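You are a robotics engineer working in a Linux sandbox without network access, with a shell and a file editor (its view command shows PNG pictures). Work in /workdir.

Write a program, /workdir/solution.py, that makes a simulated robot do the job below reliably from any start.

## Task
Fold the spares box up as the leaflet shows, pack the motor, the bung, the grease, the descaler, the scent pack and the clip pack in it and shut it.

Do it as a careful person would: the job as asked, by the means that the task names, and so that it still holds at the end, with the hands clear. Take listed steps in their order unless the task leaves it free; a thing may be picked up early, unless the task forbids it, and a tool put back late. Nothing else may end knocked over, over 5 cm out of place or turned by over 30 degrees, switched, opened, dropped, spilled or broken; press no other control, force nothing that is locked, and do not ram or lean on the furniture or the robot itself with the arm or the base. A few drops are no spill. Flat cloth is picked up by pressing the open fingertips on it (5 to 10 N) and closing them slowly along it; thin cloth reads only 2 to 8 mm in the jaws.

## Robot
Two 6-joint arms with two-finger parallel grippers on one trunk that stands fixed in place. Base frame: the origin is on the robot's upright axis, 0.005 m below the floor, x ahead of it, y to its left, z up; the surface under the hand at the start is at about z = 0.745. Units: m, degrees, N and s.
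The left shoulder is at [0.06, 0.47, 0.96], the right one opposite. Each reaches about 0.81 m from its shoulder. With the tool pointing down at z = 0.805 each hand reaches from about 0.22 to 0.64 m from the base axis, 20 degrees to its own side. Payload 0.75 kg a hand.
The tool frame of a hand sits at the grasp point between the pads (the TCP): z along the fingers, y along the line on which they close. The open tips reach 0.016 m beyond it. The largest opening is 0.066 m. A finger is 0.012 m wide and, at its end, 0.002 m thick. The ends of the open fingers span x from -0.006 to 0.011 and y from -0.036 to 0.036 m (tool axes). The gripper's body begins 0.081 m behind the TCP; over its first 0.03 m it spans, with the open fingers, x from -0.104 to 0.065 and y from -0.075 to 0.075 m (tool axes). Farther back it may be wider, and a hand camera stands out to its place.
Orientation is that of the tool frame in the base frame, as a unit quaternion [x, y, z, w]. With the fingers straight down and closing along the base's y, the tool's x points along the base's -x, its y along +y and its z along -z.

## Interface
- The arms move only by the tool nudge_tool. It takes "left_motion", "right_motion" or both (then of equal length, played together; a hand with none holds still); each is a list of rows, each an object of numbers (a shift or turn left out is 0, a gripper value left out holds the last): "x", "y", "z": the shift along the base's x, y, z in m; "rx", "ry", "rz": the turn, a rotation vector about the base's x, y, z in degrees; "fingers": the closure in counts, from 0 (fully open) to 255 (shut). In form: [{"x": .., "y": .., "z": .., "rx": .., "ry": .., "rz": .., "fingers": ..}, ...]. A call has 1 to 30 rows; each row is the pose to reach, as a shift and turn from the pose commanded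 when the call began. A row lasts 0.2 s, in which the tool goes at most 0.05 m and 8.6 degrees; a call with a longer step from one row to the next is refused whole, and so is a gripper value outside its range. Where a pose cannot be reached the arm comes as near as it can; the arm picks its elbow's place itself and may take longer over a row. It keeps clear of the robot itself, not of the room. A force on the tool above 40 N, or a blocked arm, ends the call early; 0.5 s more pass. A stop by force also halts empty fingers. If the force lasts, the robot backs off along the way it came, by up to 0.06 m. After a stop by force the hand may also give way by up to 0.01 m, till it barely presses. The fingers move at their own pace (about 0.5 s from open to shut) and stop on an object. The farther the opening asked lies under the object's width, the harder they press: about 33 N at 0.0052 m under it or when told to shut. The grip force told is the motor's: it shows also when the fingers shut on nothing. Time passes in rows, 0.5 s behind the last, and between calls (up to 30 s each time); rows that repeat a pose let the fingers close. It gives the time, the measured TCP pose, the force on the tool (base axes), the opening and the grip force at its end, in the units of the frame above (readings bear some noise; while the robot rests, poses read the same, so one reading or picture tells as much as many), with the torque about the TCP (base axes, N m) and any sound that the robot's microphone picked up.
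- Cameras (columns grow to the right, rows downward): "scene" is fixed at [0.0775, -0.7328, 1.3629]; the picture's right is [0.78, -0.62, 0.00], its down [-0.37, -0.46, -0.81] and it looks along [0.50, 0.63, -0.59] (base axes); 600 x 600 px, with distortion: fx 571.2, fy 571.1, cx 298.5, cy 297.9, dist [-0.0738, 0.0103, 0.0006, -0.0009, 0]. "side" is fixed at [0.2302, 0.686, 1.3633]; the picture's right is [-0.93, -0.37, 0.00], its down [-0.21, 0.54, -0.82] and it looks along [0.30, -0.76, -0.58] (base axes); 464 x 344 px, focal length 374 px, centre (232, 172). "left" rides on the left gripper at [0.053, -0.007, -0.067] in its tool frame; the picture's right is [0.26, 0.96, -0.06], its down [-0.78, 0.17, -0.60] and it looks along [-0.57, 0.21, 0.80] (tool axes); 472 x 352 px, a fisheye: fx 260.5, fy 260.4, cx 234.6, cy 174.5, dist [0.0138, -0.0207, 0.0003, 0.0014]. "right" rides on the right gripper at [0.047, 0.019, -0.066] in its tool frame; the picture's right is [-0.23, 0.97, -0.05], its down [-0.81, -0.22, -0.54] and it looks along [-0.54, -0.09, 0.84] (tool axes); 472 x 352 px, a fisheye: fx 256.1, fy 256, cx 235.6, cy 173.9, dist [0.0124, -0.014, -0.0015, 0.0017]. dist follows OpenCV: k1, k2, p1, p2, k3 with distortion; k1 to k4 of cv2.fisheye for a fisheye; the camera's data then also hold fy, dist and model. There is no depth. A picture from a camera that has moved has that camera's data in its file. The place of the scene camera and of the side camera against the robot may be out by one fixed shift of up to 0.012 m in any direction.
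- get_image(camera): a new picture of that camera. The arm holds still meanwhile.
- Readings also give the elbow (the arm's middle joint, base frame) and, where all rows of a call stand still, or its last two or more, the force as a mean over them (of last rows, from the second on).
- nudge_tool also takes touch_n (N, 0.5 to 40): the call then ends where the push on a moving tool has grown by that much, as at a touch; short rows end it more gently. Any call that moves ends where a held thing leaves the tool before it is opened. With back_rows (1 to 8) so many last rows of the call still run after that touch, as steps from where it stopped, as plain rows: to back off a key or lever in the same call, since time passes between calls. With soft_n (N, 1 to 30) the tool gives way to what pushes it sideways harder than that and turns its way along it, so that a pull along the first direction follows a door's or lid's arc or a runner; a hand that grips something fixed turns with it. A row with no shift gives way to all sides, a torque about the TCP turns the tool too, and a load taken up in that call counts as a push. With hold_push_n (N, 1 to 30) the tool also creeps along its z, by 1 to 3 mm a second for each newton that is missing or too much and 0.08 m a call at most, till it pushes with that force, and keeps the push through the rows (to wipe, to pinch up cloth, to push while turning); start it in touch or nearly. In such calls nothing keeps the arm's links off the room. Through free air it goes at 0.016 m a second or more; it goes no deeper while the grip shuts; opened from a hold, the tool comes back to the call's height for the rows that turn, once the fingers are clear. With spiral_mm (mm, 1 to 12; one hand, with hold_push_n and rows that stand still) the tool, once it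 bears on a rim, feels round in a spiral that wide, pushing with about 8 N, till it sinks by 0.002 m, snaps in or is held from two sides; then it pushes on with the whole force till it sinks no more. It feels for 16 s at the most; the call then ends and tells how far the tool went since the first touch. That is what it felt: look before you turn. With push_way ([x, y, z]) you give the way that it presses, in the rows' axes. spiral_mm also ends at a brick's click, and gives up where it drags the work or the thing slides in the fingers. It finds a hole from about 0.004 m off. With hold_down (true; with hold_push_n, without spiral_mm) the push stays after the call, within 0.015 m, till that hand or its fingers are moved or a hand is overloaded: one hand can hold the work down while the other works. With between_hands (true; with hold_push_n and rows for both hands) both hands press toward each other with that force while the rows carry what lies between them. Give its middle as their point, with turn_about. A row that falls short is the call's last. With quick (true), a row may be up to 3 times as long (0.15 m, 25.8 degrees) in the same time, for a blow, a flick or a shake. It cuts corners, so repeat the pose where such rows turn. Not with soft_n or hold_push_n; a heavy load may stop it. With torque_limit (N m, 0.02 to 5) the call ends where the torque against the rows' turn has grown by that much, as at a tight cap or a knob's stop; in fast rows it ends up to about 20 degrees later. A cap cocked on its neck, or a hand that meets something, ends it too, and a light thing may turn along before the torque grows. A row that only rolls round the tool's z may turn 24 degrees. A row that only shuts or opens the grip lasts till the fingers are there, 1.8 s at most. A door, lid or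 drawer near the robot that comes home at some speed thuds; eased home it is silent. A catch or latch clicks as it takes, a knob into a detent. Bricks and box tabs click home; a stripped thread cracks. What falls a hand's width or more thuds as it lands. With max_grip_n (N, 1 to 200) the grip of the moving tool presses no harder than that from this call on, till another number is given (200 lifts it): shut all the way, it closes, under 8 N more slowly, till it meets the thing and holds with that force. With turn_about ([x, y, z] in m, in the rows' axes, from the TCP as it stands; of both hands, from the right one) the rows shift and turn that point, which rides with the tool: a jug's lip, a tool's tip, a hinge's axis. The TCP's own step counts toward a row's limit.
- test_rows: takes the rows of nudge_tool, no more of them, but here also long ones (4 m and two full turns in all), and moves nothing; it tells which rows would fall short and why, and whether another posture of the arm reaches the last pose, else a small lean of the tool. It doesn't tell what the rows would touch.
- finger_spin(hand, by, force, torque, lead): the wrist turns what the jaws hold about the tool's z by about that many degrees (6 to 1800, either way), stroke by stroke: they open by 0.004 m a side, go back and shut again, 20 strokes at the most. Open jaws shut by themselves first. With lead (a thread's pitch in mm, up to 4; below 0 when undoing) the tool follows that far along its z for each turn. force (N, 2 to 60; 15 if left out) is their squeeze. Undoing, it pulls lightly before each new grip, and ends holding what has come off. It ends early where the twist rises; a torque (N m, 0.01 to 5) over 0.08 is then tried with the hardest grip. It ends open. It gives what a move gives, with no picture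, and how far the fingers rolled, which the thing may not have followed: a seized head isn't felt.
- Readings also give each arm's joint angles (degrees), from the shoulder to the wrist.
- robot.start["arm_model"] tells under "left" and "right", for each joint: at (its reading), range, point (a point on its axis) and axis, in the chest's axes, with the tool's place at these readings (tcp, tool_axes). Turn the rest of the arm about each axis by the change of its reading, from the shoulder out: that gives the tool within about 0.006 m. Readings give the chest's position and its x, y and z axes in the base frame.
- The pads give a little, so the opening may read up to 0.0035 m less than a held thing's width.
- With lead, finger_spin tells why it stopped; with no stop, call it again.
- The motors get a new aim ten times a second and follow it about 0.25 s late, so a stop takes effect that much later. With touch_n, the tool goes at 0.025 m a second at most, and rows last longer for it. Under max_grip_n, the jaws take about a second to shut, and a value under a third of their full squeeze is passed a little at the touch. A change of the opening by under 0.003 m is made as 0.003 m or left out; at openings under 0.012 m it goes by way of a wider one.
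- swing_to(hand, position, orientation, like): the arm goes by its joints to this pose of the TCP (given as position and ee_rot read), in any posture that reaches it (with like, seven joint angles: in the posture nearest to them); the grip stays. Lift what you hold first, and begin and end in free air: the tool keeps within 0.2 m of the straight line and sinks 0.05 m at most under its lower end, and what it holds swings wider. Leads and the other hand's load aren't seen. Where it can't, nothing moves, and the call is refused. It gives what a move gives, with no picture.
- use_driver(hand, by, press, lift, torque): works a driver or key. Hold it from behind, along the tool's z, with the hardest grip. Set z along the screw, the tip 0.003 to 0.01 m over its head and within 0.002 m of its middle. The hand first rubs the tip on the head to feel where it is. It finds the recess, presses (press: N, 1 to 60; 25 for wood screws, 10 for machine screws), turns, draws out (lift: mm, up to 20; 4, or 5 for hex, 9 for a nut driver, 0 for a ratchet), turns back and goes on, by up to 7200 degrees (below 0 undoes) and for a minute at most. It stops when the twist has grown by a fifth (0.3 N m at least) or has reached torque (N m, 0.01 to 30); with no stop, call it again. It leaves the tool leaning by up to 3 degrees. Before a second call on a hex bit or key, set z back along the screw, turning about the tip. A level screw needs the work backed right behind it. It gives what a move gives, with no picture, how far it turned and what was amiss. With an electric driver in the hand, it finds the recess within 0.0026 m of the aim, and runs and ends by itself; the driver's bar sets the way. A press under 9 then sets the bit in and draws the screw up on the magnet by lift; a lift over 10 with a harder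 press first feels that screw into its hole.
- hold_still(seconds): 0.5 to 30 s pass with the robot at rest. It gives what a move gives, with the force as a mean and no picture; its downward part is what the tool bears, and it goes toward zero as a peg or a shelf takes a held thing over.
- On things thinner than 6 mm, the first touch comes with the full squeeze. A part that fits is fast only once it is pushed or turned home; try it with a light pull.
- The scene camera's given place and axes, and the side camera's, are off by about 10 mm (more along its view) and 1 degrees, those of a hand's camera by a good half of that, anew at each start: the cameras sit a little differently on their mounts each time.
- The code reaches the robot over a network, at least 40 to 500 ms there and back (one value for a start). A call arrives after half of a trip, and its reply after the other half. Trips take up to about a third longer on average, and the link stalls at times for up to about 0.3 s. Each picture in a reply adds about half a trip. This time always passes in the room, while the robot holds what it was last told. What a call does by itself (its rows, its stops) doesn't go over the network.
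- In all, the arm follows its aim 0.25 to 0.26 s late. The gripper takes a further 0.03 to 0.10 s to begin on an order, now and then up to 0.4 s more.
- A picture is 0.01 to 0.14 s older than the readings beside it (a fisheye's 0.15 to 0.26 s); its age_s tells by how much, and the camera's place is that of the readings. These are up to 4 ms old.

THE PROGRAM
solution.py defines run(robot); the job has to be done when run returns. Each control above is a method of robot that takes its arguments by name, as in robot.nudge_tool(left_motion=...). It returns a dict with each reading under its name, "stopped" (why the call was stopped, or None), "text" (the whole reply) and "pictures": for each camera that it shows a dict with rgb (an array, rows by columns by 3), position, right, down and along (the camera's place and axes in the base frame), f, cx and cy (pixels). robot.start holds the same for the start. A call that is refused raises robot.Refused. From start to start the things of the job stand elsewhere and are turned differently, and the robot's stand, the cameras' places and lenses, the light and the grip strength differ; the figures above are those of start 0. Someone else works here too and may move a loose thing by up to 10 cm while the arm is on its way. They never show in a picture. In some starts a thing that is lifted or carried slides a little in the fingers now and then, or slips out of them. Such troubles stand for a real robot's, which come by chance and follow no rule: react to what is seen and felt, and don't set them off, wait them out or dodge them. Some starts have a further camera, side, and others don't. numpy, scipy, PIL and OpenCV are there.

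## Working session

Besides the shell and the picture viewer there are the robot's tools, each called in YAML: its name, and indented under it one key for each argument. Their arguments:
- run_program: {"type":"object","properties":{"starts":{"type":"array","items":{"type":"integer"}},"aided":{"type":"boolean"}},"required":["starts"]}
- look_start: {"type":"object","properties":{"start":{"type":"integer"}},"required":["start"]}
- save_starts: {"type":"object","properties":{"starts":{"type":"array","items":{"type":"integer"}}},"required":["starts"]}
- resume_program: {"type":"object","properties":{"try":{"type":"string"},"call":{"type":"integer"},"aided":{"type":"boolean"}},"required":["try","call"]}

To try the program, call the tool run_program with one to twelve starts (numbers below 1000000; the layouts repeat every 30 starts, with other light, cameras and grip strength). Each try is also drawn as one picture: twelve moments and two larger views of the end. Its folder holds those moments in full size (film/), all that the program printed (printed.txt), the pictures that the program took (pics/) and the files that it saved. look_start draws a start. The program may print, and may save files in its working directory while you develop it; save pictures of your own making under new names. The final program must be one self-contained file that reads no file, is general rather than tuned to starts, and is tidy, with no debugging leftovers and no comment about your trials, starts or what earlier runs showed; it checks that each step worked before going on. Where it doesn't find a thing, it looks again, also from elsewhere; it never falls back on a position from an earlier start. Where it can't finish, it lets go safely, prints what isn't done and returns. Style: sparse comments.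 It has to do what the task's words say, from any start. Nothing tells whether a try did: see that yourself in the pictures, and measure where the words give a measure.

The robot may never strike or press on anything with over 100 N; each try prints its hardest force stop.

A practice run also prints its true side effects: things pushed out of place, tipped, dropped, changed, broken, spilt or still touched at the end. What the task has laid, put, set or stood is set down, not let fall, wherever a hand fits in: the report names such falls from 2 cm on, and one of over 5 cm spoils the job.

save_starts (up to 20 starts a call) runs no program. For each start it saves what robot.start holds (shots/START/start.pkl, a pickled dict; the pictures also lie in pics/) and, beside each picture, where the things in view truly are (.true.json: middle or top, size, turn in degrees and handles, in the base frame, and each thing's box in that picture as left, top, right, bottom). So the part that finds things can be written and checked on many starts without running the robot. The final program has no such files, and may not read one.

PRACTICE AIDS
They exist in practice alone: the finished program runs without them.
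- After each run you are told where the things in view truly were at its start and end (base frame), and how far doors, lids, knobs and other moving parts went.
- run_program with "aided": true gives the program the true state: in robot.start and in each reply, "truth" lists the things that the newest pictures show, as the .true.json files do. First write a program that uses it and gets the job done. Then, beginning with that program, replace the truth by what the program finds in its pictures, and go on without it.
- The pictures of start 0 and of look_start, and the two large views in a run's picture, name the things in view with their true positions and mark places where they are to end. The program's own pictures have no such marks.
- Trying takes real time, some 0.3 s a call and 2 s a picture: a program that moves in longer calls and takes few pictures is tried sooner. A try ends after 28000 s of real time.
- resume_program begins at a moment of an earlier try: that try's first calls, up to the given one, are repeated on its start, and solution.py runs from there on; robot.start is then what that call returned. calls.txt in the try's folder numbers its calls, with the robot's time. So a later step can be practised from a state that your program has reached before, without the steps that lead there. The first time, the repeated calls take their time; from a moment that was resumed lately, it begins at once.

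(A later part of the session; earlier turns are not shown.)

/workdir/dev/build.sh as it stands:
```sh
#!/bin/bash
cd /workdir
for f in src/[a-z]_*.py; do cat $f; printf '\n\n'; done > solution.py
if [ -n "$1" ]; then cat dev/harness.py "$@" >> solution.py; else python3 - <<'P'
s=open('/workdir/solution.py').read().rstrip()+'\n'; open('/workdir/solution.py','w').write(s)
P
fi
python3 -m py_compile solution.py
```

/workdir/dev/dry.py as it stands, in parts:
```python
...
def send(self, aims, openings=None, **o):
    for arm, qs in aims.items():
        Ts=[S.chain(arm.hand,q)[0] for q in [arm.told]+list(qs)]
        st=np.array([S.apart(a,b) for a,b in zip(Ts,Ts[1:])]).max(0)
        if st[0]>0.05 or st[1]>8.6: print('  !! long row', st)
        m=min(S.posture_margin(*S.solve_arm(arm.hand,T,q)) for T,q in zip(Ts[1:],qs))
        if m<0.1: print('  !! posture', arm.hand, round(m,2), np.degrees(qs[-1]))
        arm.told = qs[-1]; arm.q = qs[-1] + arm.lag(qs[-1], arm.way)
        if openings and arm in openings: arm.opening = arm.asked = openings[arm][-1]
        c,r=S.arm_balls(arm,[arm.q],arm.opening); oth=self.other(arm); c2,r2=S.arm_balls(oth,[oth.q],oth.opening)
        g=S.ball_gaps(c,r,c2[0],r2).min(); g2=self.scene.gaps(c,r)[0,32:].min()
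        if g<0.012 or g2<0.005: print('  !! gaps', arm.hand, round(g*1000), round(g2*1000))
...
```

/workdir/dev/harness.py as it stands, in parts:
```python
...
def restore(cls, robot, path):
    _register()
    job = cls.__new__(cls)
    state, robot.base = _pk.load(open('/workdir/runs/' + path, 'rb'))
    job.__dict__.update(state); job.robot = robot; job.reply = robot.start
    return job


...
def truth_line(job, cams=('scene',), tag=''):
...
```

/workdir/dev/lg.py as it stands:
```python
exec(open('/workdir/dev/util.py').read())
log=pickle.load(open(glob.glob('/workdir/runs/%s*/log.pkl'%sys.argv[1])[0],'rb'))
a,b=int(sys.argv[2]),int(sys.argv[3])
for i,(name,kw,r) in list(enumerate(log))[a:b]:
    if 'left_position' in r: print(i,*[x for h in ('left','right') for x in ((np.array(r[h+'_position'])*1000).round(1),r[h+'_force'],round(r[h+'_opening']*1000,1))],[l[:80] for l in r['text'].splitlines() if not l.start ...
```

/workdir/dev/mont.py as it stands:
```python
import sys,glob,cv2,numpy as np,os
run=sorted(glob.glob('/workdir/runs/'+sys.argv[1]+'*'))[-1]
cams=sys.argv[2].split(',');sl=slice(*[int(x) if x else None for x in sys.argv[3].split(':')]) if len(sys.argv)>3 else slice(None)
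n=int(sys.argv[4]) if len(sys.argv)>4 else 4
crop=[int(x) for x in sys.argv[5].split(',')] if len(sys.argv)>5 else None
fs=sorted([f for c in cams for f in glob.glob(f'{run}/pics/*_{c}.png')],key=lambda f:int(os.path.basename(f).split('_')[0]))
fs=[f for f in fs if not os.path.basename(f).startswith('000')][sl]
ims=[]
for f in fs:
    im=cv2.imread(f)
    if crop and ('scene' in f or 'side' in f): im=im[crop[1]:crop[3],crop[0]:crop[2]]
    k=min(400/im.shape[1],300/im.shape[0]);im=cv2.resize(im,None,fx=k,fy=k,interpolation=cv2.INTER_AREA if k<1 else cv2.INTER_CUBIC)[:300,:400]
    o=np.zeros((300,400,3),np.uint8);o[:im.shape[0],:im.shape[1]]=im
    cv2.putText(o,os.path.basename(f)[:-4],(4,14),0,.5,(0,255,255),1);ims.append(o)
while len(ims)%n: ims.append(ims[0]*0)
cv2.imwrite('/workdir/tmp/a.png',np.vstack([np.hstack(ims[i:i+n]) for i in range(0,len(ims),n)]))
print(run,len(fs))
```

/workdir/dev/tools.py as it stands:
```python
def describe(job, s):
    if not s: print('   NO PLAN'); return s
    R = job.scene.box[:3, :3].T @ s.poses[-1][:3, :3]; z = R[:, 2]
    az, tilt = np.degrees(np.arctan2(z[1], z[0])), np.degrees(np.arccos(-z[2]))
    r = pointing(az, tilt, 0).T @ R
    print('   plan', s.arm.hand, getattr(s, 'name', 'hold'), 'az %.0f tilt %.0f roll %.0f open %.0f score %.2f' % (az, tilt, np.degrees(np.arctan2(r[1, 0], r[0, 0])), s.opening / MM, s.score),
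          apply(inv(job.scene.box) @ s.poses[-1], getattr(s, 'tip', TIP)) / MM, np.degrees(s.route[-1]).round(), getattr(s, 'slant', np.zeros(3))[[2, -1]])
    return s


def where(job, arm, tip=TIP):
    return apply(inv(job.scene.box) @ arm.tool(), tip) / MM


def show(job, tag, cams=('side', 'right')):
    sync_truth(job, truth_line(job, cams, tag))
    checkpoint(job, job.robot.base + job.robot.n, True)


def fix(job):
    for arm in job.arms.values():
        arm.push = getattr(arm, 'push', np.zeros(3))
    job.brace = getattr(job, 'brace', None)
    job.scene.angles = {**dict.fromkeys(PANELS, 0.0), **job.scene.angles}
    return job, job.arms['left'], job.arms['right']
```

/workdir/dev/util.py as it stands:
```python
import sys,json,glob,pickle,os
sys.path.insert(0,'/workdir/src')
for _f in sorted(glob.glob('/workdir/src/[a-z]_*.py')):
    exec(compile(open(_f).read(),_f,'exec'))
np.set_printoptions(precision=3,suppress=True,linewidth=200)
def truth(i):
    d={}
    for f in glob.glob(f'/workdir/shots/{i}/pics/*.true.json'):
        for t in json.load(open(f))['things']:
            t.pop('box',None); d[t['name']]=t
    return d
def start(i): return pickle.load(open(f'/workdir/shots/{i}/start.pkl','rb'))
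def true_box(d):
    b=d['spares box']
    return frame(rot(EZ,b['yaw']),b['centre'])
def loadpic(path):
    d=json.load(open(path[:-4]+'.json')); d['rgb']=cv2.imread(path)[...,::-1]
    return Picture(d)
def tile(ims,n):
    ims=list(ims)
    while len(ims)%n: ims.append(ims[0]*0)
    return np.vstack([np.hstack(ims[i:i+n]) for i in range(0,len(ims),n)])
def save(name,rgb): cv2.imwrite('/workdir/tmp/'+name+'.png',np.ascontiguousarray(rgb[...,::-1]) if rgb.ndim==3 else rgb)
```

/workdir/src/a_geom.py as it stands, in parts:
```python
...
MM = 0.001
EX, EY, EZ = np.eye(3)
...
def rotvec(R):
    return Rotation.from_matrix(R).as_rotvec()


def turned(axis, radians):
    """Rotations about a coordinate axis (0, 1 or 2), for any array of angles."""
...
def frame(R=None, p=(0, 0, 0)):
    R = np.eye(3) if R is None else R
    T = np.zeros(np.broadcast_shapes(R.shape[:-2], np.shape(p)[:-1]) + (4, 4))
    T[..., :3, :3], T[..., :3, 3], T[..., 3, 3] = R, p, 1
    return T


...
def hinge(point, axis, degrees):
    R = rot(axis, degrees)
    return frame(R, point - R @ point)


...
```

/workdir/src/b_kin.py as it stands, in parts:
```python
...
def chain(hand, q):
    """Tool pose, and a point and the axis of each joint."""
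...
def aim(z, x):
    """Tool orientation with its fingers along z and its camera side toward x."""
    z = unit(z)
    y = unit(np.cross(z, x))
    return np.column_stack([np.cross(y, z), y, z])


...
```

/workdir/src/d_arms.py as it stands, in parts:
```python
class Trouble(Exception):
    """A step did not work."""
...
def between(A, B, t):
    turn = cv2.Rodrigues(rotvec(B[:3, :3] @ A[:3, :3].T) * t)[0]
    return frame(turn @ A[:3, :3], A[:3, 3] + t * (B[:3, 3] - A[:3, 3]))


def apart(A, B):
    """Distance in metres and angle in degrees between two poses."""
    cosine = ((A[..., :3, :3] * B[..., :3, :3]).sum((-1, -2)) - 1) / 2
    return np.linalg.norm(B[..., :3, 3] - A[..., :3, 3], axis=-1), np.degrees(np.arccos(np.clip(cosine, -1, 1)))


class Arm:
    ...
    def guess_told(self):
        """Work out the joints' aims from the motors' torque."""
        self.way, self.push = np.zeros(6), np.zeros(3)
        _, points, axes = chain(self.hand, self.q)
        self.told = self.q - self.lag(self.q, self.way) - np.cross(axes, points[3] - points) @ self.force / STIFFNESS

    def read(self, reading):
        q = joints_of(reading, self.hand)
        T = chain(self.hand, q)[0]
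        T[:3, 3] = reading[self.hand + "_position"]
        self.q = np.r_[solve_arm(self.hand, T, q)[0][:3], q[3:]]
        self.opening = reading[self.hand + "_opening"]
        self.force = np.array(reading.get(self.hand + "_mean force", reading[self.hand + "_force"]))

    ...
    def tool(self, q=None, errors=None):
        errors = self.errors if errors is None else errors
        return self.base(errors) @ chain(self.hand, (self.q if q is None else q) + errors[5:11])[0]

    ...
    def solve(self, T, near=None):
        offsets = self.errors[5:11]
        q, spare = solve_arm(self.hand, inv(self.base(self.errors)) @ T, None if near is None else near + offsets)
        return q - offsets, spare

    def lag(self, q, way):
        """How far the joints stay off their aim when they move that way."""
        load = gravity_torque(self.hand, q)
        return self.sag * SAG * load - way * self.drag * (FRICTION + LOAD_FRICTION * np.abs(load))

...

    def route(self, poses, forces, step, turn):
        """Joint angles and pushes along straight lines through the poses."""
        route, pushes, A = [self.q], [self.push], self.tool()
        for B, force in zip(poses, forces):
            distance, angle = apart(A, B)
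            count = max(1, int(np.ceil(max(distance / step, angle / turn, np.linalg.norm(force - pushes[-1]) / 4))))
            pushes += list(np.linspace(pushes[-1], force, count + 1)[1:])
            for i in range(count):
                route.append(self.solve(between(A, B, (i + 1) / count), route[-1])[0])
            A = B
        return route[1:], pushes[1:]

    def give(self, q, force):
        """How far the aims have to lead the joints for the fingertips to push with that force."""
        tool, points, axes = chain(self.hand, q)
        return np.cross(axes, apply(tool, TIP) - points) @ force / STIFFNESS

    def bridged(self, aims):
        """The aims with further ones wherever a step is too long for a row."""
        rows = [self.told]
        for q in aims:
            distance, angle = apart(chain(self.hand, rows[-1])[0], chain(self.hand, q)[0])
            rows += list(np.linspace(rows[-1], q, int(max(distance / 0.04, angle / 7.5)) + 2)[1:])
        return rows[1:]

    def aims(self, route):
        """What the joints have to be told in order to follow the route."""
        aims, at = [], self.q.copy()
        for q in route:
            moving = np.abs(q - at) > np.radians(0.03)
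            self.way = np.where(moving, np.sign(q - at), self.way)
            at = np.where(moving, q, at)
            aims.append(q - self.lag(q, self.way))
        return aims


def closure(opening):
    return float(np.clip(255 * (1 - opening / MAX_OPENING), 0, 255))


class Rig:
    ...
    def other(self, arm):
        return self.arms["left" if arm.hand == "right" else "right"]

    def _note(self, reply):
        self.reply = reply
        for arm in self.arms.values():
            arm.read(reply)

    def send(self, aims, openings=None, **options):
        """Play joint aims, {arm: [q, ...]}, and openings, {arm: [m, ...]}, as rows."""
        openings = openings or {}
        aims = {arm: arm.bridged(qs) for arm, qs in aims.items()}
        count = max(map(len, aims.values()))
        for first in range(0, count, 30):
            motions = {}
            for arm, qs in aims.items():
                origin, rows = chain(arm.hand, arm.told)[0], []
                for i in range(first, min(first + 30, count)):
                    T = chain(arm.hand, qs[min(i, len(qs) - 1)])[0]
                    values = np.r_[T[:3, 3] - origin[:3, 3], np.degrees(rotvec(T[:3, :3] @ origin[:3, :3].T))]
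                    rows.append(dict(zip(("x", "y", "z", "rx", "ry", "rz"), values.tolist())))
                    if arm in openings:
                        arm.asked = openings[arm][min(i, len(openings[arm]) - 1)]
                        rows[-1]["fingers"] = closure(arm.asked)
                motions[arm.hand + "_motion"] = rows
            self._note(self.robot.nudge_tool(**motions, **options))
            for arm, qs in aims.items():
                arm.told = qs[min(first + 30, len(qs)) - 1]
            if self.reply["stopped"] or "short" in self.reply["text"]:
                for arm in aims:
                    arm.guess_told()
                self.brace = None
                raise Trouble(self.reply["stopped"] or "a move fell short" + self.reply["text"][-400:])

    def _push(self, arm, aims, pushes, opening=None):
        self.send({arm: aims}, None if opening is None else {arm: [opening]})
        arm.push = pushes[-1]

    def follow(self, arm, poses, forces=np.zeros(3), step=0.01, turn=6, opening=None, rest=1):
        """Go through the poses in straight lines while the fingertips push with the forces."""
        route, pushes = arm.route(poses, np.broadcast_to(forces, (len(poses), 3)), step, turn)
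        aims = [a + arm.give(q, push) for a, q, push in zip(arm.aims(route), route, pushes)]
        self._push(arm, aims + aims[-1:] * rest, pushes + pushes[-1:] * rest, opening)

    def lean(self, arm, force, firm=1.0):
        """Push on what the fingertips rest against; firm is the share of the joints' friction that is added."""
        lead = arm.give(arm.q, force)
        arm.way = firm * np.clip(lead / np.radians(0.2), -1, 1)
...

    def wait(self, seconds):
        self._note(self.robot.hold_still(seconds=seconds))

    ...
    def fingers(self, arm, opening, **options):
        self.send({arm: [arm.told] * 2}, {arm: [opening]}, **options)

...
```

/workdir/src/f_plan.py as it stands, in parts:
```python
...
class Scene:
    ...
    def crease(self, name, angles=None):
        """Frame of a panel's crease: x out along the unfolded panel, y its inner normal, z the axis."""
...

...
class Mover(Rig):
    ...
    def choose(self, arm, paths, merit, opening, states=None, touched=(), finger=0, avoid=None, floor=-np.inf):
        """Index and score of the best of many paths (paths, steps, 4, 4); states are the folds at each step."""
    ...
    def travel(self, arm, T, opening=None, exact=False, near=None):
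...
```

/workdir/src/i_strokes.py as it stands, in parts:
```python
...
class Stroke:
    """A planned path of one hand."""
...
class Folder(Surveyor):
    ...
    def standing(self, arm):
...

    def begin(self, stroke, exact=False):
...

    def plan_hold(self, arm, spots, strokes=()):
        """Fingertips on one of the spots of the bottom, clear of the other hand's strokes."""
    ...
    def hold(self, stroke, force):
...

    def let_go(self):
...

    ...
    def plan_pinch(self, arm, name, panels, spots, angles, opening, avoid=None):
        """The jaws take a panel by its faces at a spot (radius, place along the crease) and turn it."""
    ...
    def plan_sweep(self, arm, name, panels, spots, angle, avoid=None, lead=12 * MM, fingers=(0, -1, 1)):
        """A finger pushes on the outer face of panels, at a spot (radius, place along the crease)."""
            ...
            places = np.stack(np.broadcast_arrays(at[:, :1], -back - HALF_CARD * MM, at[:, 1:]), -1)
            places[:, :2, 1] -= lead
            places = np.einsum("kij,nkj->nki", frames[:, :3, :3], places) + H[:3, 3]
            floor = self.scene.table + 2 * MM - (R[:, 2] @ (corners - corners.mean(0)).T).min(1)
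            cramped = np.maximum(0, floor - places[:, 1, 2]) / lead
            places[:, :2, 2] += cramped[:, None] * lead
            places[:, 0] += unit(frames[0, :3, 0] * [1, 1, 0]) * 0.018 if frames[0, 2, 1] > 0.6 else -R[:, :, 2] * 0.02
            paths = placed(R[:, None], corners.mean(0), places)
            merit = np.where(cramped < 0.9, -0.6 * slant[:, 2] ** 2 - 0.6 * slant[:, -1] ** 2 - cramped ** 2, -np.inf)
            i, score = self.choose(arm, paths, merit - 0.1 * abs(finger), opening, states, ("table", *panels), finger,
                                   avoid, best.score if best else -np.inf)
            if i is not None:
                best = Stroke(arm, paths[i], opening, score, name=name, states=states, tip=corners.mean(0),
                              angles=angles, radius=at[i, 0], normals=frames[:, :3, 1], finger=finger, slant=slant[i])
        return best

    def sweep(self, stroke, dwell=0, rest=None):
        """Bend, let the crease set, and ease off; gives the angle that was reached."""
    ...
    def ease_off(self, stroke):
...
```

resume_program:
  try: "024_start21"
  call: 143
  aided: true

```text
start 21: the program ran to its end; ended at 537 s after 40 calls; force stops 0; side effects: spares is still touched; picture: runs/025_start21/film.png
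truly, at the start (base frame, m): spares box middle [0.398, 0.012, 0.747], turned -2.0 degrees; motor middle [0.555, 0.48, 0.76], turned 17.0 degrees; spares box inside top [0.398, 0.013, 0.748], turned -2.0 degrees; bung middle [0.4, 0.423, 0.756], turned 64.0 degrees; grease middle [0.532, -0.232, 0.756], turned 166.0 degrees; descaler middle [0.581, 0.314, 0.757], turned 69.0 degrees; scent pack middle [0.711, -0.208, 0.758], turned 161.0 degrees; clip pack middle [0.424, -0.312, 0.754], turned -153.0 degrees; spares box wall top middle [0.392, -0.124, 0.747], turned to -0.0 degrees (shut 90.0, open 0.0); spares box front wall middle [0.393, -0.096, 0.747], turned to -0.0 degrees (shut 90.0, open 0.0); spares box left front ear middle [0.277, -0.091, 0.747], turned to -0.0 degrees (shut 90.0, open 0.0); spares box inner wall middle [0.391, -0.153, 0.747], turned to -0.0 degrees (shut 90.0, open 0.0); spares box left side middle [0.28, 0.016, 0.747], turned to -0.0 degrees (shut 90.0, open 0.0); spares box left back ear middle [0.285, 0.123, 0.747], turned to 0.0 degrees (shut 90.0, open 0.0); spares box left lid wing middle [0.299, 0.228, 0.747], turned to 0.0 degrees (shut 90.0, open 0.0); spares box right front ear middle [0.51, -0.1, 0.747], turned to -0.0 degrees (shut 90.0, open 0.0)
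truly, at the end (base frame, m): spares box middle [0.398, 0.012, 0.747], turned 1.0 degrees; motor middle [0.555, 0.48, 0.76], turned 17.0 degrees; spares box inside top [0.398, 0.014, 0.748], turned 1.0 degrees; bung middle [0.4, 0.423, 0.756], turned 64.0 degrees; grease middle [0.542, -0.232, 0.756], turned 173.0 degrees; descaler middle [0.581, 0.314, 0.757], turned 69.0 degrees; scent pack middle [0.711, -0.208, 0.758], turned 161.0 degrees; clip pack middle [0.424, -0.312, 0.754], turned -153.0 degrees; spares box back wall middle [0.396, 0.119, 0.747], turned to 0.0 degrees (shut 90.0, open 0.0); spares box inner wall middle [0.399, -0.153, 0.748], turned to -1.6 degrees (shut 90.0, open 0.0); spares box wall top middle [0.399, -0.124, 0.747], turned to 3.0 degrees (shut 90.0, open 0.0); spares box front wall middle [0.399, -0.095, 0.747], turned to 0.3 degrees (shut 90.0, open 0.0); spares box right side middle [0.493, 0.013, 0.772], turned to 80.4 degrees (shut 90.0, open 0.0); spares box left back ear middle [0.32, 0.094, 0.782], turned to 81.3 degrees (shut 90.0, open 0.0); spares box right back ear middle [0.477, 0.115, 0.774], turned to 32.2 degrees (shut 90.0, open 0.0); spares box right front ear middle [0.468, -0.077, 0.776], turned to 66.9 degrees (shut 90.0, open 0.0)
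truly, parts that move: spares box wall top turns from 90 (shut) to 0 (open) degrees: -0 at the start, -0 to 3 on the way, 3 at the end; spares box front wall turns from 90 (shut) to 0 (open) degrees: -0 at the start, -1.8 to 0.3 on the way, 0.3 at the end; spares box left front ear turns from 90 (shut) to 0 (open) degrees: -0 at the start, -0.4 to 125.2 on the way, 64.5 at the end; spares box inner wall turns from 90 (shut) to 0 (open) degrees: -0 at the start, -1.6 to 0.6 on the way, -1.6 at the end; spares box left side turns from 90 (shut) to 0 (open) degrees: -0 at the start, -0 to 134.8 on the way, 65 at the end; spares box left back ear turns from 90 (shut) to 0 (open) degrees: 0 at the start, -1.2 to 154.5 on the way, 81.3 at the end; spares box left lid wing turns from 90 (shut) to 0 (open) degrees: 0 at the start, 0 to 0 on the way, 0 at the end; spares box right front ear turns from 90 (shut) to 0 (open) degrees: -0 at the start, -0.5 to 125.1 on the way, 66.9 at the end
   plan right ('front ear', -1) az 85 tilt 20 roll -15 open 66 score -0.13 [-75.3 -66.   43.1] [ 50.  33.  95.  21.  35. -62.] [0.1 0. ]
sweep ('front ear', -1) 129 [-0.6  1.  -0.2]
ear #148 box (([-0.4,5.6,1.4]),1,0) Iwall=1 LBear=-1 LFear=65 RBear=-1 Rside=73
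   plan right hold az 92 tilt 40 roll 120 open 0 score -0.91 [ -3.4 -27.5   5.1] [42. 44. 92. 68. 30. 17.] [0. 0.]
   plan left ('back ear', 1) az -109 tilt 20 roll -15 open 66 score -0.13 [81.  57.  41.3] [-40.  49.  65. -18.  63.  69.] [0.1 0.1]
sweep ('back ear', 1) 147 [ 0.9 -0.7 -0.3]
ear #159 box (([-5.4,6.6,1.4]),3,0) LFear=65 Lside=64 RBear=32 RFear=67 Rside=80
   plan left ('back ear', -1) az -52 tilt 10 roll -150 open 66 score -0.17 [-84.2  52.   43.9] [ -55.   33.   92.    5.   46. -151.] [0.3 0.1]
sweep ('back ear', -1) 151 [-0.7 -0.6 -0.3]
ear #165 box (([-0.4,5.6,1.4]),1,0) LBear=81 LFear=65 Lside=65 RFear=67 Rside=80
   plan left hold az -100 tilt 50 roll 15 open 0 score -0.82 [-0.4 27.5  6.2] [-38.  47.  92. -74.  45. 142.] [0. 0.]
   plan right front az 138 tilt 20 roll 135 open 66 score -0.04 [   0.  -161.6   70.7] [37. 36. 81. 23. 66. 24.] [0. 0.]
pry front [-16.   14.1  11.9] [-0.8  1.5  1.2]
pried #183 box (([-0.4,6.6,1.4]),1,0) Iwall=-2 LBear=81 RBear=32 RFear=67 Rside=80 Wtop=3
real time 116
```

```bash
cd /workdir && python3 dev/lg.py 025 8 40 | cut -c1-150; python3 dev/mont.py 025 right,side : 4
```

```text
8 [379.5 260.3 900.2] [5.2, -4.4, -2.0] 0.0 [ 380.2 -191.8  901.1] [0.5, 0.7, -4.1] 65.9 
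9 [379.5 260.3 900.2] [5.3, -3.9, -2.5] 0.0 [407.6 -30.1 782.3] [-4.2, -3.9, 3.6] 0.0 
10 [379.5 260.3 900.2] [6.1, -3.5, -1.7] 0.0 [407.1 -29.  767.3] [-3.7, -5.2, 3.6] 0.0 
11 [379.5 260.3 900.2] [6.2, -5.0, -1.8] 0.0 [407.4 -28.5 765.9] [3.9, 5.0, 11.9] 0.0 
12 [490.8 131.7 806.9] [-4.6, 2.9, 1.4] 65.9 [407.4 -28.6 765.9] [2.9, 3.7, 11.2] 0.0 
13 [468.   93.  798.6] [-8.5, 14.2, 1.7] 65.9 [408.4 -30.9 765.7] [0.9, -0.5, 14.2] 0.0 
14 [449.2 114.6 818.1] [8.5, -6.9, -3.6] 65.9 [404.2 -28.4 765.8] [0.1, 0.4, 12.6] 0.0 
17 [342.6 125.3 832.2] [5.3, -5.0, -2.9] 65.9 [404.3 -28.4 765.8] [-0.1, 0.6, 12.4] 0.0 
18 [300.8 138.1 805.8] [1.5, -0.8, 2.2] 65.9 [404.3 -28.4 765.8] [-0.6, 0.8, 13.2] 0.0 
19 [343.7  72.9 804.9] [-2.4, 7.2, 2.3] 65.9 [404.3 -28.4 765.8] [0.0, 1.7, 13.2] 0.0 
20 [352.1 122.1 825.5] [3.9, -5.5, -3.5] 65.9 [404.3 -28.4 765.8] [-0.3, 1.6, 12.7] 0.0 
23 [379.6 259.7 900.7] [4.9, -5.5, -1.9] 65.9 [404.4 -28.4 765.8] [0.7, 1.0, 12.7] 0.0 
24 [379.6 259.8 900.7] [5.3, -4.1, -1.9] 65.9 [404.1 -28.1 780.1] [5.3, 5.6, -4.3] 0.0 
25 [379.6 259.8 900.7] [6.3, -3.9, -1.0] 65.9 [ 380.7 -192.7  901.3] [4.6, 4.1, -2.0] 0.0 
26 [379.8  57.6 817.2] [-5.5, 4.5, 3.5] 0.0 [ 380.7 -192.8  901.3] [5.1, 4.9, -2.5] 0.0 
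27 [386.7  44.5 774.6] [-2.9, 4.7, 4.1] 0.0 [ 380.7 -192.8  901.3] [5.8, 4.2, -2.2] 0.0 
28 [387.7  43.6 761.2] [-5.3, 4.0, 4.5] 0.0 [ 380.7 -192.8  901.3] [5.2, 4.1, -1.9] 0.0 
29 [395.   43.4 760.7] [0.9, -0.4, 26.0] 0.0 [ 380.7 -192.8  901.3] [5.2, 3.8, -2.3] 0.0 
30 [395.1  43.4 760.7] [1.2, 0.3, 25.9] 0.0 [ 403.4 -153.   785.2] [-6.4, -3.2, 2.0] 65.9 
31 [395.1  43.4 760.7] [1.7, 0.0, 26.6] 0.0 [ 404.4 -152.   784.2] [-6.7, -4.0, 2.8] 65.9 
32 [395.1  43.4 760.7] [0.2, 0.2, 26.9] 0.0 [ 403.6 -152.   783.9] [6.7, 2.8, -3.7] 65.9 
33 [395.2  43.4 760.7] [1.2, 0.5, 24.9] 0.0 [ 403.4 -151.8  772.2] [0.0, -1.4, 6.9] 65.9 
34 [395.2  43.4 760.7] [1.2, -0.6, 25.3] 0.0 [ 403.4 -151.9  772.1] [2.3, 0.3, 8.3] 65.9 
35 [395.3  43.4 760.7] [0.6, 0.6, 26.2] 0.0 [ 403.7 -150.5  771.8] [-2.0, -10.3, 11.5] 65.9 
36 [395.5  43.4 760.8] [0.6, 0.1, 26.1] 0.0 [ 401.3 -144.4  772.3] [-4.4, -8.8, 1.2] 65.9 
37 [395.5  43.4 760.8] [0.3, 1.0, 26.3] 0.0 [386.5 -96.6 845.3] [-0.3, -1.0, -3.8] 65.9 
38 [395.5  43.4 760.8] [1.5, -0.6, 25.3] 0.0 [ 400.8 -141.2  830.3] [7.1, 5.5, -4.0] 65.9 
/workdir/runs/025_start21 9
```

View /workdir/tmp/a.png

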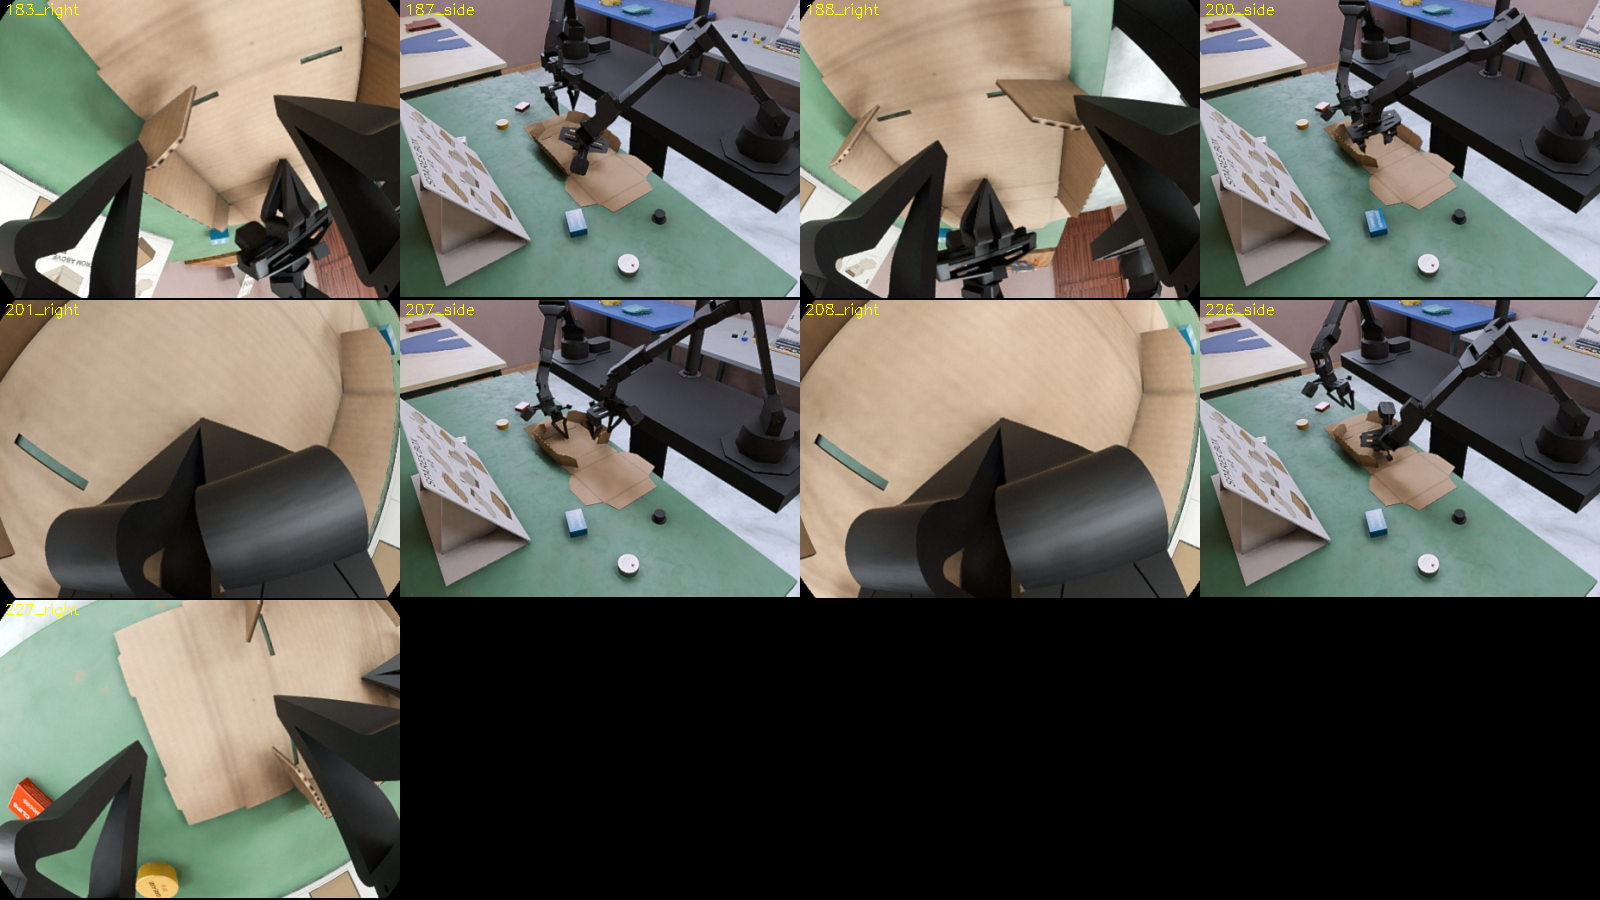

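```bash
cd /workdir && python3 - <<'P'
s=open('src/i_strokes.py').read()
s=s.replace("-0.6 * slant[:, 2] ** 2 - 0.6 * slant[:, -1] ** 2","-0.6 * slant[:, 2] ** 2 - 0.6 * slant[:, -1] ** 2 - 3 * abs(H[2, 2]) * (slant[:, 2:5] ** 2).mean(1)")
open('src/i_strokes.py','w').write(s)
P
cat > dev/e14.py <<'E'
def ear(job, arm, n, a):
    s = n[1] * (1 if 'back' in n[0] else -1)
    st = describe(job, job.plan_sweep(arm, n, [n], [(48, s * 108)], a, job.standing(job.other(arm))))
    job.sweep(st); job.ease_off(st)
    show(job, 'ear')


def experiment(robot):
    job, L, R = fix(restore(Folder, robot, '024_start21/ck_136.pkl'))
    for s in (1, -1): ear(job, R, ('front ear', s), 140)
    job.travel(R, frame(aim(-EZ, -EX), [0.38, -0.2, 0.9]))
    plans = [job.plan_sweep(L, ('back ear', s), [('back ear', s)], [(48, s * 108)], 145) for s in (1, -1)]
    job.let_go(); job.travel(L, frame(aim(-EZ, -EX), [0.38, 0.25, 0.9]))
    job.hold(describe(job, job.plan_hold(R, [(0, -30), (0, -50), (0, -70)], plans)), 15)
    for s in (1, -1): ear(job, L, ('back ear', s), 145)
    job.let_go(); job.travel(R, frame(aim(-EZ, -EX), [0.38, -0.2, 0.9]))
    p = describe(job, job.plan_pinch(L, ('side', -1), [('side', -1)], [(38, 0)], [82], 0.04))
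    job.begin(p); job.follow(L, p.poses[1:2]); job.fingers(L, 0)
    H = job.scene.crease(('side', 1))
    job.follow(L, [hinge(H[:3, 3], H[:3, 2], -7.5) @ p.poses[1]], step=0.005)
    truth_line(job, ('side', 'right'), 'lifted')
    job.scene.angles['front'] = 9
    st = describe(job, job.plan_sweep(R, 'front', ['front', 'rim', 'inner'], [(90, 50)], 91, job.standing(L)))
    job.begin(st); job.follow(R, st.poses[1:3])
    job.follow(L, p.poses[1:2], -4 * EZ, step=0.005)
    job.follow(R, st.poses[3:], st.normals[3:] * 1.3, step=0.007)
    show(job, 'up')
    job.scene.angles['front'] = 91
    job.ease_off(st)
    show(job, 'free')
E
dev/build.sh dev/tools.py dev/e14.py && python3 dev/dry.py 024_start21 136 2>&1 | grep -v "box None"
```

```text
   plan right ('front ear', 1) az 96 tilt 30 roll 45 open 66 score -0.18 [ 58.5 -45.9  22.4] [ 42.  46.  75.  37.  44. -31.] [0.1 0.1]
sweep ('front ear', 1) 140 [ 0.6  0.4 -0.1]
   plan right ('front ear', -1) az 85 tilt 20 roll -30 open 66 score -0.19 [-61.4 -46.1  26.4] [ 51.  39.  87.  19.  37. -75.] [0.2 0.1]
sweep ('front ear', -1) 140 [-0.5  0.5 -0.2]
   plan right hold az 92 tilt 40 roll 135 open 0 score -0.91 [ -2.3 -27.    5.5] [42. 44. 92. 68. 30. 32.] [0. 0.]
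   plan left ('back ear', 1) az -93 tilt 30 roll -15 open 66 score -0.21 [60.6 43.4 22. ] [-41.  45.  80. -33.  45.  67.] [0.1 0.3]
sweep ('back ear', 1) 145 [ 0.6 -0.4 -0.1]
   plan left ('back ear', -1) az -81 tilt 20 roll 30 open 66 score -0.26 [-63.2  43.7  25.8] [-51.  38.  89. -14.  39.  78.] [0.2 0.3]
sweep ('back ear', -1) 145 [-0.6 -0.4 -0.2]
   plan left ('side', -1) az 0 tilt 8 roll -90 open 40 score -0.00 [-94.8  -3.   22.8] [ -65.   45.   76.   12.   58. -155.] [0. 0.]
   plan right front az 69 tilt 60 roll 90 open 66 score -1.66 [-50.  -83.9  90.1] [ 46.  20. 126. -39. -32. 115.] [0.4 0. ]
  !! posture right -0.48 [ 29.8  32.1 138.  -40.3 -55.4  96.5]
real time 2
```

```bash
cd /workdir && python3 - <<'P'
s=open('src/d_arms.py').read()
a=s.index("    def route(self"); b=s.index("    def give(self")
s=s[:a]+'''    def route(self, poses, forces, openings, step, turn):
        """Joint angles, pushes and openings along straight lines through the poses."""
        route, loads, A = [self.q], [np.append(self.push, self.asked)], self.tool()
        for B, load in zip(poses, np.column_stack([forces, openings])):
            distance, angle = apart(A, B)
            count = max(1, int(np.ceil(max(distance / step, angle / turn, np.linalg.norm(load - loads[-1]) / 4))))
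            loads += list(np.linspace(loads[-1], load, count + 1)[1:])
            for i in range(count):
                route.append(self.solve(between(A, B, (i + 1) / count), route[-1])[0])
            A = B
        return route[1:], np.array(loads)[1:, :3], np.array(loads)[1:, 3]

'''+s[b:]
a=s.index("    def bridged(self"); b=s.index("    def aims(self")
s=s[:a]+'''    def bridged(self, aims, openings):
        """(aim, opening) rows, with further ones wherever a step is too long for a row."""
        rows = [(self.told, None)]
        for q, opening in zip(aims, np.broadcast_to(openings, len(aims))):
            distance, angle = apart(chain(self.hand, rows[-1][0])[0], chain(self.hand, q)[0])
            rows += [(a, opening) for a in np.linspace(rows[-1][0], q, int(max(distance / 0.04, angle / 7.5)) + 2)[1:]]
        return rows[1:]

'''+s[b:]
a=s.index("    def send(self"); b=s.index("    def wait(self")
s=s[:a]+'''    def send(self, aims, openings=None, **options):
        """Play joint aims, {arm: [q, ...]}, and openings, {arm: m or [m, ...]}, as rows."""
        plans = {arm: arm.bridged(qs, (openings or {}).get(arm)) for arm, qs in aims.items()}
        count = max(map(len, plans.values()))
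        for first in range(0, count, 30):
            motions = {}
            for arm, plan in plans.items():
                origin, rows = chain(arm.hand, arm.told)[0], []
                for arm.told, opening in (plan + plan[-1:] * count)[first:min(first + 30, count)]:
                    T = chain(arm.hand, arm.told)[0]
                    values = np.r_[T[:3, 3] - origin[:3, 3], np.degrees(rotvec(T[:3, :3] @ origin[:3, :3].T))]
                    rows.append(dict(zip(("x", "y", "z", "rx", "ry", "rz"), values.tolist())))
                    if opening is not None:
                        arm.asked, rows[-1]["fingers"] = float(opening), closure(opening)
                motions[arm.hand + "_motion"] = rows
            self._note(self.robot.nudge_tool(**motions, **options))
            if self.reply["stopped"] or "short" in self.reply["text"]:
                for arm in self.arms.values():
                    arm.guess_told()
                self.brace = None
                raise Trouble(self.reply["stopped"] or "a move fell short" + self.reply["text"][-400:])

    def follow(self, arm, poses, forces=np.zeros(3), step=0.01, turn=6, opening=None, rest=1):
        """Go through the poses in straight lines while the fingertips push with the forces."""
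        openings = np.broadcast_to(arm.asked if opening is None else opening, len(poses))
        route, pushes, openings = arm.route(poses, np.broadcast_to(forces, (len(poses), 3)), openings, step, turn)
        aims = [a + arm.give(q, push) for a, q, push in zip(arm.aims(route), route, pushes)]
        self.send({arm: aims + aims[-1:] * rest}, opening is not None and {arm: np.pad(openings, (0, rest), "edge")})
        arm.push = pushes[-1]

    def lean(self, arm, force, firm=1.0):
        """Push on what the fingertips rest against; firm is the share of the joints' friction that is added."""
        lead = arm.give(arm.q, force)
        arm.way = firm * np.clip(lead / np.radians(0.2), -1, 1)
        goal = arm.q - arm.lag(arm.q, arm.way) + lead
        self.send({arm: arm.told + np.outer([0.35, 0.7, 1, 1], goal - arm.told)})
        arm.push = force

'''+s[b:]
open('src/d_arms.py','w').write(s)
P
cat > dev/roll.py <<'E'
def plan_roll(job, arm, x=0, avoid=None):
    H = job.scene.crease('front'); a0 = job.scene.angles['front']
    way = lambda a: turned(2, np.radians(a))
    keys = [(a0 - 12, 0, 40, 60), (a0, 0, 38, 60), (70, 0, 33, 60), (90, 0, 28, 60), (90, 30, 25, 60), (90, 60, 22, 60), (90, 90, 18, 56),
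            (90, 110, 8, 47), (90, 130, 0, 39), (90, 150, 0, 29), (90, 165, 0, 20), (90, 180, 0, 10)]
    best = None
    for side in (-1, 1):
        poses = []
        for a, f, t, w in keys:
            tip = (way(a) @ [51, 0, 0] + way(a + f / 2) @ [6.6, 0, 0] + way(a + f) @ [36, -1.6 - 2 * (f < 100), 0] + [0, 0, -x]) * MM
            z, c = way(-90 - t)[:, 0], way(180 - t)[:, 0]
            poses.append(H @ frame(aim(z, side * EZ), tip - c * w / 2 * MM - z * 16 * MM))
        states = [{'front': max(a, a0), 'rim': f / 2, 'inner': f / 2} for a, f, _, _ in keys]
        w = np.array([k[3] for k in keys]) * MM
        i, score = job.choose(arm, np.array([poses]), np.zeros(1), w, states, ('front', 'rim', 'inner', ('front ear', 1), ('front ear', -1)), 0, avoid)
        if i is not None and (not best or score > best.score):
            F = [H[:3, :3] @ (way(a + min(f, 70))[:, 1] * (0 if a <= a0 else 1.5 if f == 0 else 3.2)) for a, f, _, _ in keys]
            best = Stroke(arm, np.array(poses), w[0], score, name='roll', states=states, openings=w, forces=np.array(F), keys=keys)
    return best


def roll(job, st, stops=(3, 5, 6, 7, 9, 10)):
    job.begin(st); k0 = 1
    for k in stops:
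        job.follow(st.arm, st.poses[k0:k + 1], st.forces[k0:k + 1], step=0.005, opening=st.openings[k0:k + 1]); k0 = k + 1
        show(job, str(st.keys[k]) + str((st.arm.tool() - st.poses[k])[:3, 3] / MM) + ' %.1f %.0fN' % (st.arm.opening / MM, job.reply.get(st.arm.hand + '_gripper_force', 0)), (st.arm.hand,))
    job.follow(st.arm, st.poses[-1:], st.forces[-1:], step=0.002, opening=0, rest=4)
    show(job, 'shut %.1f' % (st.arm.opening / MM), (st.arm.hand,))
    print([l for n, kw, r in job.robot.log[-12:] for l in r.get('text', '').splitlines() if 'sound' in l or 'click' in l])
    job.follow(st.arm, st.poses[-1:], opening=0.03, rest=3)
    job.follow(st.arm, [frame(None, EZ * 0.06) @ st.poses[-1]])
    show(job, 'free')
E
cat >> dev/e14.py <<'E'
    roll(job, describe(job, plan_roll(job, R, 0, job.standing(L))))
E
dev/build.sh dev/tools.py dev/roll.py dev/e14.py && python3 - <<'P'
s=open('/workdir/dev/dry.py').read()
s=s.replace("openings[arm][-1]","np.ravel(openings[arm])[-1]")
open('/workdir/dev/dry.py','w').write(s)
P
python3 dev/dry.py 024_start21 136 2>&1 | grep -v "box None" | tail -8
```

```text
    job.begin(st); k0 = 1
    ~~~~~~~~~^^^^
  File "/workdir/solution.py", line 963, in begin
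    self.travel(stroke.arm, stroke.poses[0], stroke.opening, exact, stroke.route[0])
                ^^^^^^^^^^
AttributeError: 'NoneType' object has no attribute 'arm'

real time 2
```

```bash
cd /workdir && python3 - <<'P'
s=open('dev/e14.py').read()
s=s.replace("    p = describe(job, job.plan_pinch(L, ('side', -1), [('side', -1)], [(38, 0)], [82], 0.04))","""    job.scene.angles['front'] = 46; rl = describe(job, plan_roll(job, R)); job.scene.angles['front'] = 0
    p = describe(job, job.plan_pinch(L, ('side', -1), [('side', -1)], [(40, 0), (40, 20)], [82], 0.04, rl.balls))""")
open('dev/e14.py','w').write(s)
P
dev/build.sh dev/tools.py dev/roll.py dev/e14.py && python3 dev/dry.py 024_start21 136 2>&1 | grep -v "box None" | tail -8
```

```text
   plan right roll az -90 tilt 0 roll -90 open 60 score -0.17 [ -3.  -78.4  16. ] [49. 47. 72.  2. 60. 50.] [0. 0.]
   plan left ('side', -1) az -73 tilt 26 roll -162 open 40 score -0.39 [-95.5  10.9  27.4] [ -58.   33.  103.  -18.   22. -123.] [0. 0.]
   plan right front az 80 tilt 60 roll -90 open 66 score -0.77 [-50.  -82.9  90. ] [ 42.  21. 123. -61. -38. -53.] [0.3 0. ]
  !! posture right -0.54 [ 25.8  32.9 134.  -58.4 -55.6 -78.4]
   plan right roll az -90 tilt 0 roll -90 open 60 score -0.22 [ -3.  -78.4  16. ] [49. 47. 72.  2. 60. 50.] [0. 0.]
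  !! posture right -0.51 [ 24.8  28.7 115.7  73.6  36.3 -34.2]
[]
real time 2
```

resume_program:
  try: "024_start21"
  call: 136
  aided: true

```text
start 21: the program ran to its end; ended at 583 s after 60 calls; force stops 1, the hardest at 44 N; side effects: spares roll is still touched; spares inner is still touched; spares left side is still touched; picture: runs/026_start21/film.png
truly, at the start (base frame, m): spares box middle [0.398, 0.012, 0.747], turned -2.0 degrees; motor middle [0.555, 0.48, 0.76], turned 17.0 degrees; spares box inside top [0.398, 0.013, 0.748], turned -2.0 degrees; bung middle [0.4, 0.423, 0.756], turned 64.0 degrees; grease middle [0.532, -0.232, 0.756], turned 166.0 degrees; descaler middle [0.581, 0.314, 0.757], turned 69.0 degrees; scent pack middle [0.711, -0.208, 0.758], turned 161.0 degrees; clip pack middle [0.424, -0.312, 0.754], turned -153.0 degrees; spares box wall top middle [0.392, -0.124, 0.747], turned to -0.0 degrees (shut 90.0, open 0.0); spares box front wall middle [0.393, -0.096, 0.747], turned to -0.0 degrees (shut 90.0, open 0.0); spares box left front ear middle [0.277, -0.091, 0.747], turned to -0.0 degrees (shut 90.0, open 0.0); spares box inner wall middle [0.391, -0.153, 0.747], turned to -0.0 degrees (shut 90.0, open 0.0); spares box left side middle [0.28, 0.016, 0.747], turned to -0.0 degrees (shut 90.0, open 0.0); spares box left back ear middle [0.285, 0.123, 0.747], turned to 0.0 degrees (shut 90.0, open 0.0); spares box left lid wing middle [0.299, 0.228, 0.747], turned to 0.0 degrees (shut 90.0, open 0.0); spares box right front ear middle [0.51, -0.1, 0.747], turned to -0.0 degrees (shut 90.0, open 0.0)
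truly, at the end (base frame, m): spares box middle [0.405, 0.012, 0.747], turned 0.0 degrees; motor middle [0.555, 0.48, 0.76], turned 17.0 degrees; spares box inside top [0.405, 0.014, 0.748], turned 0.0 degrees; bung middle [0.4, 0.423, 0.756], turned 64.0 degrees; grease middle [0.542, -0.232, 0.756], turned 173.0 degrees; descaler middle [0.581, 0.314, 0.757], turned 69.0 degrees; scent pack middle [0.711, -0.208, 0.758], turned 161.0 degrees; clip pack middle [0.424, -0.312, 0.754], turned -153.0 degrees; spares box wall top middle [0.405, -0.066, 0.8], turned to 44.5 degrees (shut 90.0, open 0.0); spares box inner wall middle [0.405, -0.039, 0.799], turned to 53.7 degrees (shut 90.0, open 0.0); spares box left side middle [0.31, 0.012, 0.772], turned to 82.7 degrees (shut 90.0, open 0.0); spares box front wall middle [0.405, -0.069, 0.772], turned to 91.1 degrees (shut 90.0, open 0.0); spares box left back ear middle [0.338, 0.097, 0.776], turned to 77.3 degrees (shut 90.0, open 0.0); spares box left front ear middle [0.339, -0.062, 0.776], turned to 96.9 degrees (shut 90.0, open 0.0); spares box right front ear middle [0.471, -0.063, 0.776], turned to 96.6 degrees (shut 90.0, open 0.0); spares box right side middle [0.5, 0.012, 0.772], turned to 82.6 degrees (shut 90.0, open 0.0)
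truly, parts that move: spares box wall top turns from 90 (shut) to 0 (open) degrees: -0 at the start, -0 to 60.9 on the way, 44.5 at the end; spares box front wall turns from 90 (shut) to 0 (open) degrees: -0 at the start, -1.8 to 93.4 on the way, 91.1 at the end; spares box left front ear turns from 90 (shut) to 0 (open) degrees: -0 at the start, -0.4 to 139.3 on the way, 96.9 at the end; spares box inner wall turns from 90 (shut) to 0 (open) degrees: -0 at the start, -0 to 61.2 on the way, 53.7 at the end; spares box left side turns from 90 (shut) to 0 (open) degrees: -0 at the start, -0 to 134.8 on the way, 82.7 at the end; spares box left back ear turns from 90 (shut) to 0 (open) degrees: 0 at the start, -1.2 to 147.6 on the way, 77.3 at the end; spares box left lid wing turns from 90 (shut) to 0 (open) degrees: 0 at the start, 0 to 0 on the way, 0 at the end; spares box right front ear turns from 90 (shut) to 0 (open) degrees: -0 at the start, -0.5 to 139.1 on the way, 96.6 at the end
de', -1) az -73 tilt 26 roll -162 open 40 score -0.39 [-95.5  10.9  27.4] [ -58.   33.  103.  -18.   22. -123.] [0. 0.]
lifted #173 box (([1.6,5.6,13.4]),1,6) Iwall=1 LBear=77 LFear=73 Lside=83 RBear=76
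   plan right front az 80 tilt 60 roll -90 open 66 score -0.77 [-50.  -82.9  90. ] [ 42.  21. 123. -61. -38. -53.] [0.3 0. ]
up #180 box (([0.6,6.6,1.4]),1,0) Fwall=86 Iwall=6 LBear=77 LFear=89 Lside=82 RFear=88 Wtop=7
free #183 box (([-0.4,5.6,1.4]),1,0) Fwall=44 Iwall=1 LBear=77 LFear=78 Lside=82 RFear=72 Wtop=1
   plan right roll az -90 tilt 0 roll -90 open 60 score -0.25 [ -3.  -78.4  16. ] [49. 47. 71.  2. 60. 50.] [0. 0.]
(90, 0, 28, 60)[-1.3  1.9  0.4] 59.8 0N #187 box (([-0.4,4.6,1.4]),1,0) Fwall=89 Iwall=3 LBear=77 LFear=89 Lside=81 RFear=89 Wtop=4
(90, 60, 22, 60)[-1.8  0.4  0.7] 59.8 0N #189 box (([-0.4,5.6,1.4]),1,0) Fwall=93 Iwall=13 LBear=77 LFear=114 Lside=81 RFear=105 Wtop=37
(90, 90, 18, 56)[-1.2  0.8  3.5] 56.2 0N #191 box (([-0.4,5.6,1.4]),1,0) Fwall=93 Iwall=14 LBear=77 LFear=112 Lside=81 RFear=112 Rside=81 Wtop=61
(90, 110, 8, 47)[-0.2  2.3 12.6] 48.2 0N #193 box (([-0.4,6.6,1.4]),1,0) Fwall=93 Iwall=36 LBear=77 LFear=112 Lside=82 RFear=112 Rside=82 Wtop=51
(90, 150, 0, 29)[ 0.   9.8 29.7] 37.8 22N #195 box (([-0.4,6.6,1.4]),1,0) Fwall=92 Iwall=61 LBear=77 LFear=109 Lside=83 RFear=108 Rside=83 Wtop=36
Traceback (most recent call last):
  File "solution.py", line 1198, in run
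    experiment(r)
    ~~~~~~~~~~^^^
  File "solution.py", line 1344, in experiment
    roll(job, describe(job, plan_roll(job, R, 0, job.standing(L))))
    ~~~~^^^^^^^^^^^^^^^^^^^^^^^^^^^^^^^^^^^^^^^^^^^^^^^^^^^^^^^^^^^
  File "solution.py", line 1305, in roll
    job.follow(st.arm, st.poses[k0:k + 1], st.forces[k0:k + 1], step=0.005, opening=st.openings[k0:k + 1]); k0 = k + 1
    ~~~~~~~~~~^^^^^^^^^^^^^^^^^^^^^^^^^^^^^^^^^^^^^^^^^^^^^^^^^^^^^^^^^^^^^^^^^^^^^^^^^^^^^^^^^^^^^^^^^^^^
  File "solution.py", line 470, in follow
    self.send({arm: aims + aims[-1:] * rest}, opening is not None and {arm: np.pad(openings, (0, rest), "edge")})
    ~~~~~~~~~^^^^^^^^^^^^^^^^^^^^^^^^^^^^^^^^^^^^^^^^^^^^^^^^^^^^^^^^^^^^^^^^^^^^^^^^^^^^^^^^^^^^^^^^^^^^^^^^^^^^
  File "solution.py", line 463, in send
    raise Trouble(self.reply["stopped"] or "a move fell short" + self.reply["text"][-400:])
devstate.Trouble: stopped in row 9 (right hand): the force on the tool passed its limit at 44 N (the readings are from after the stop); the commanded pose is now the measured one

real time 211
```

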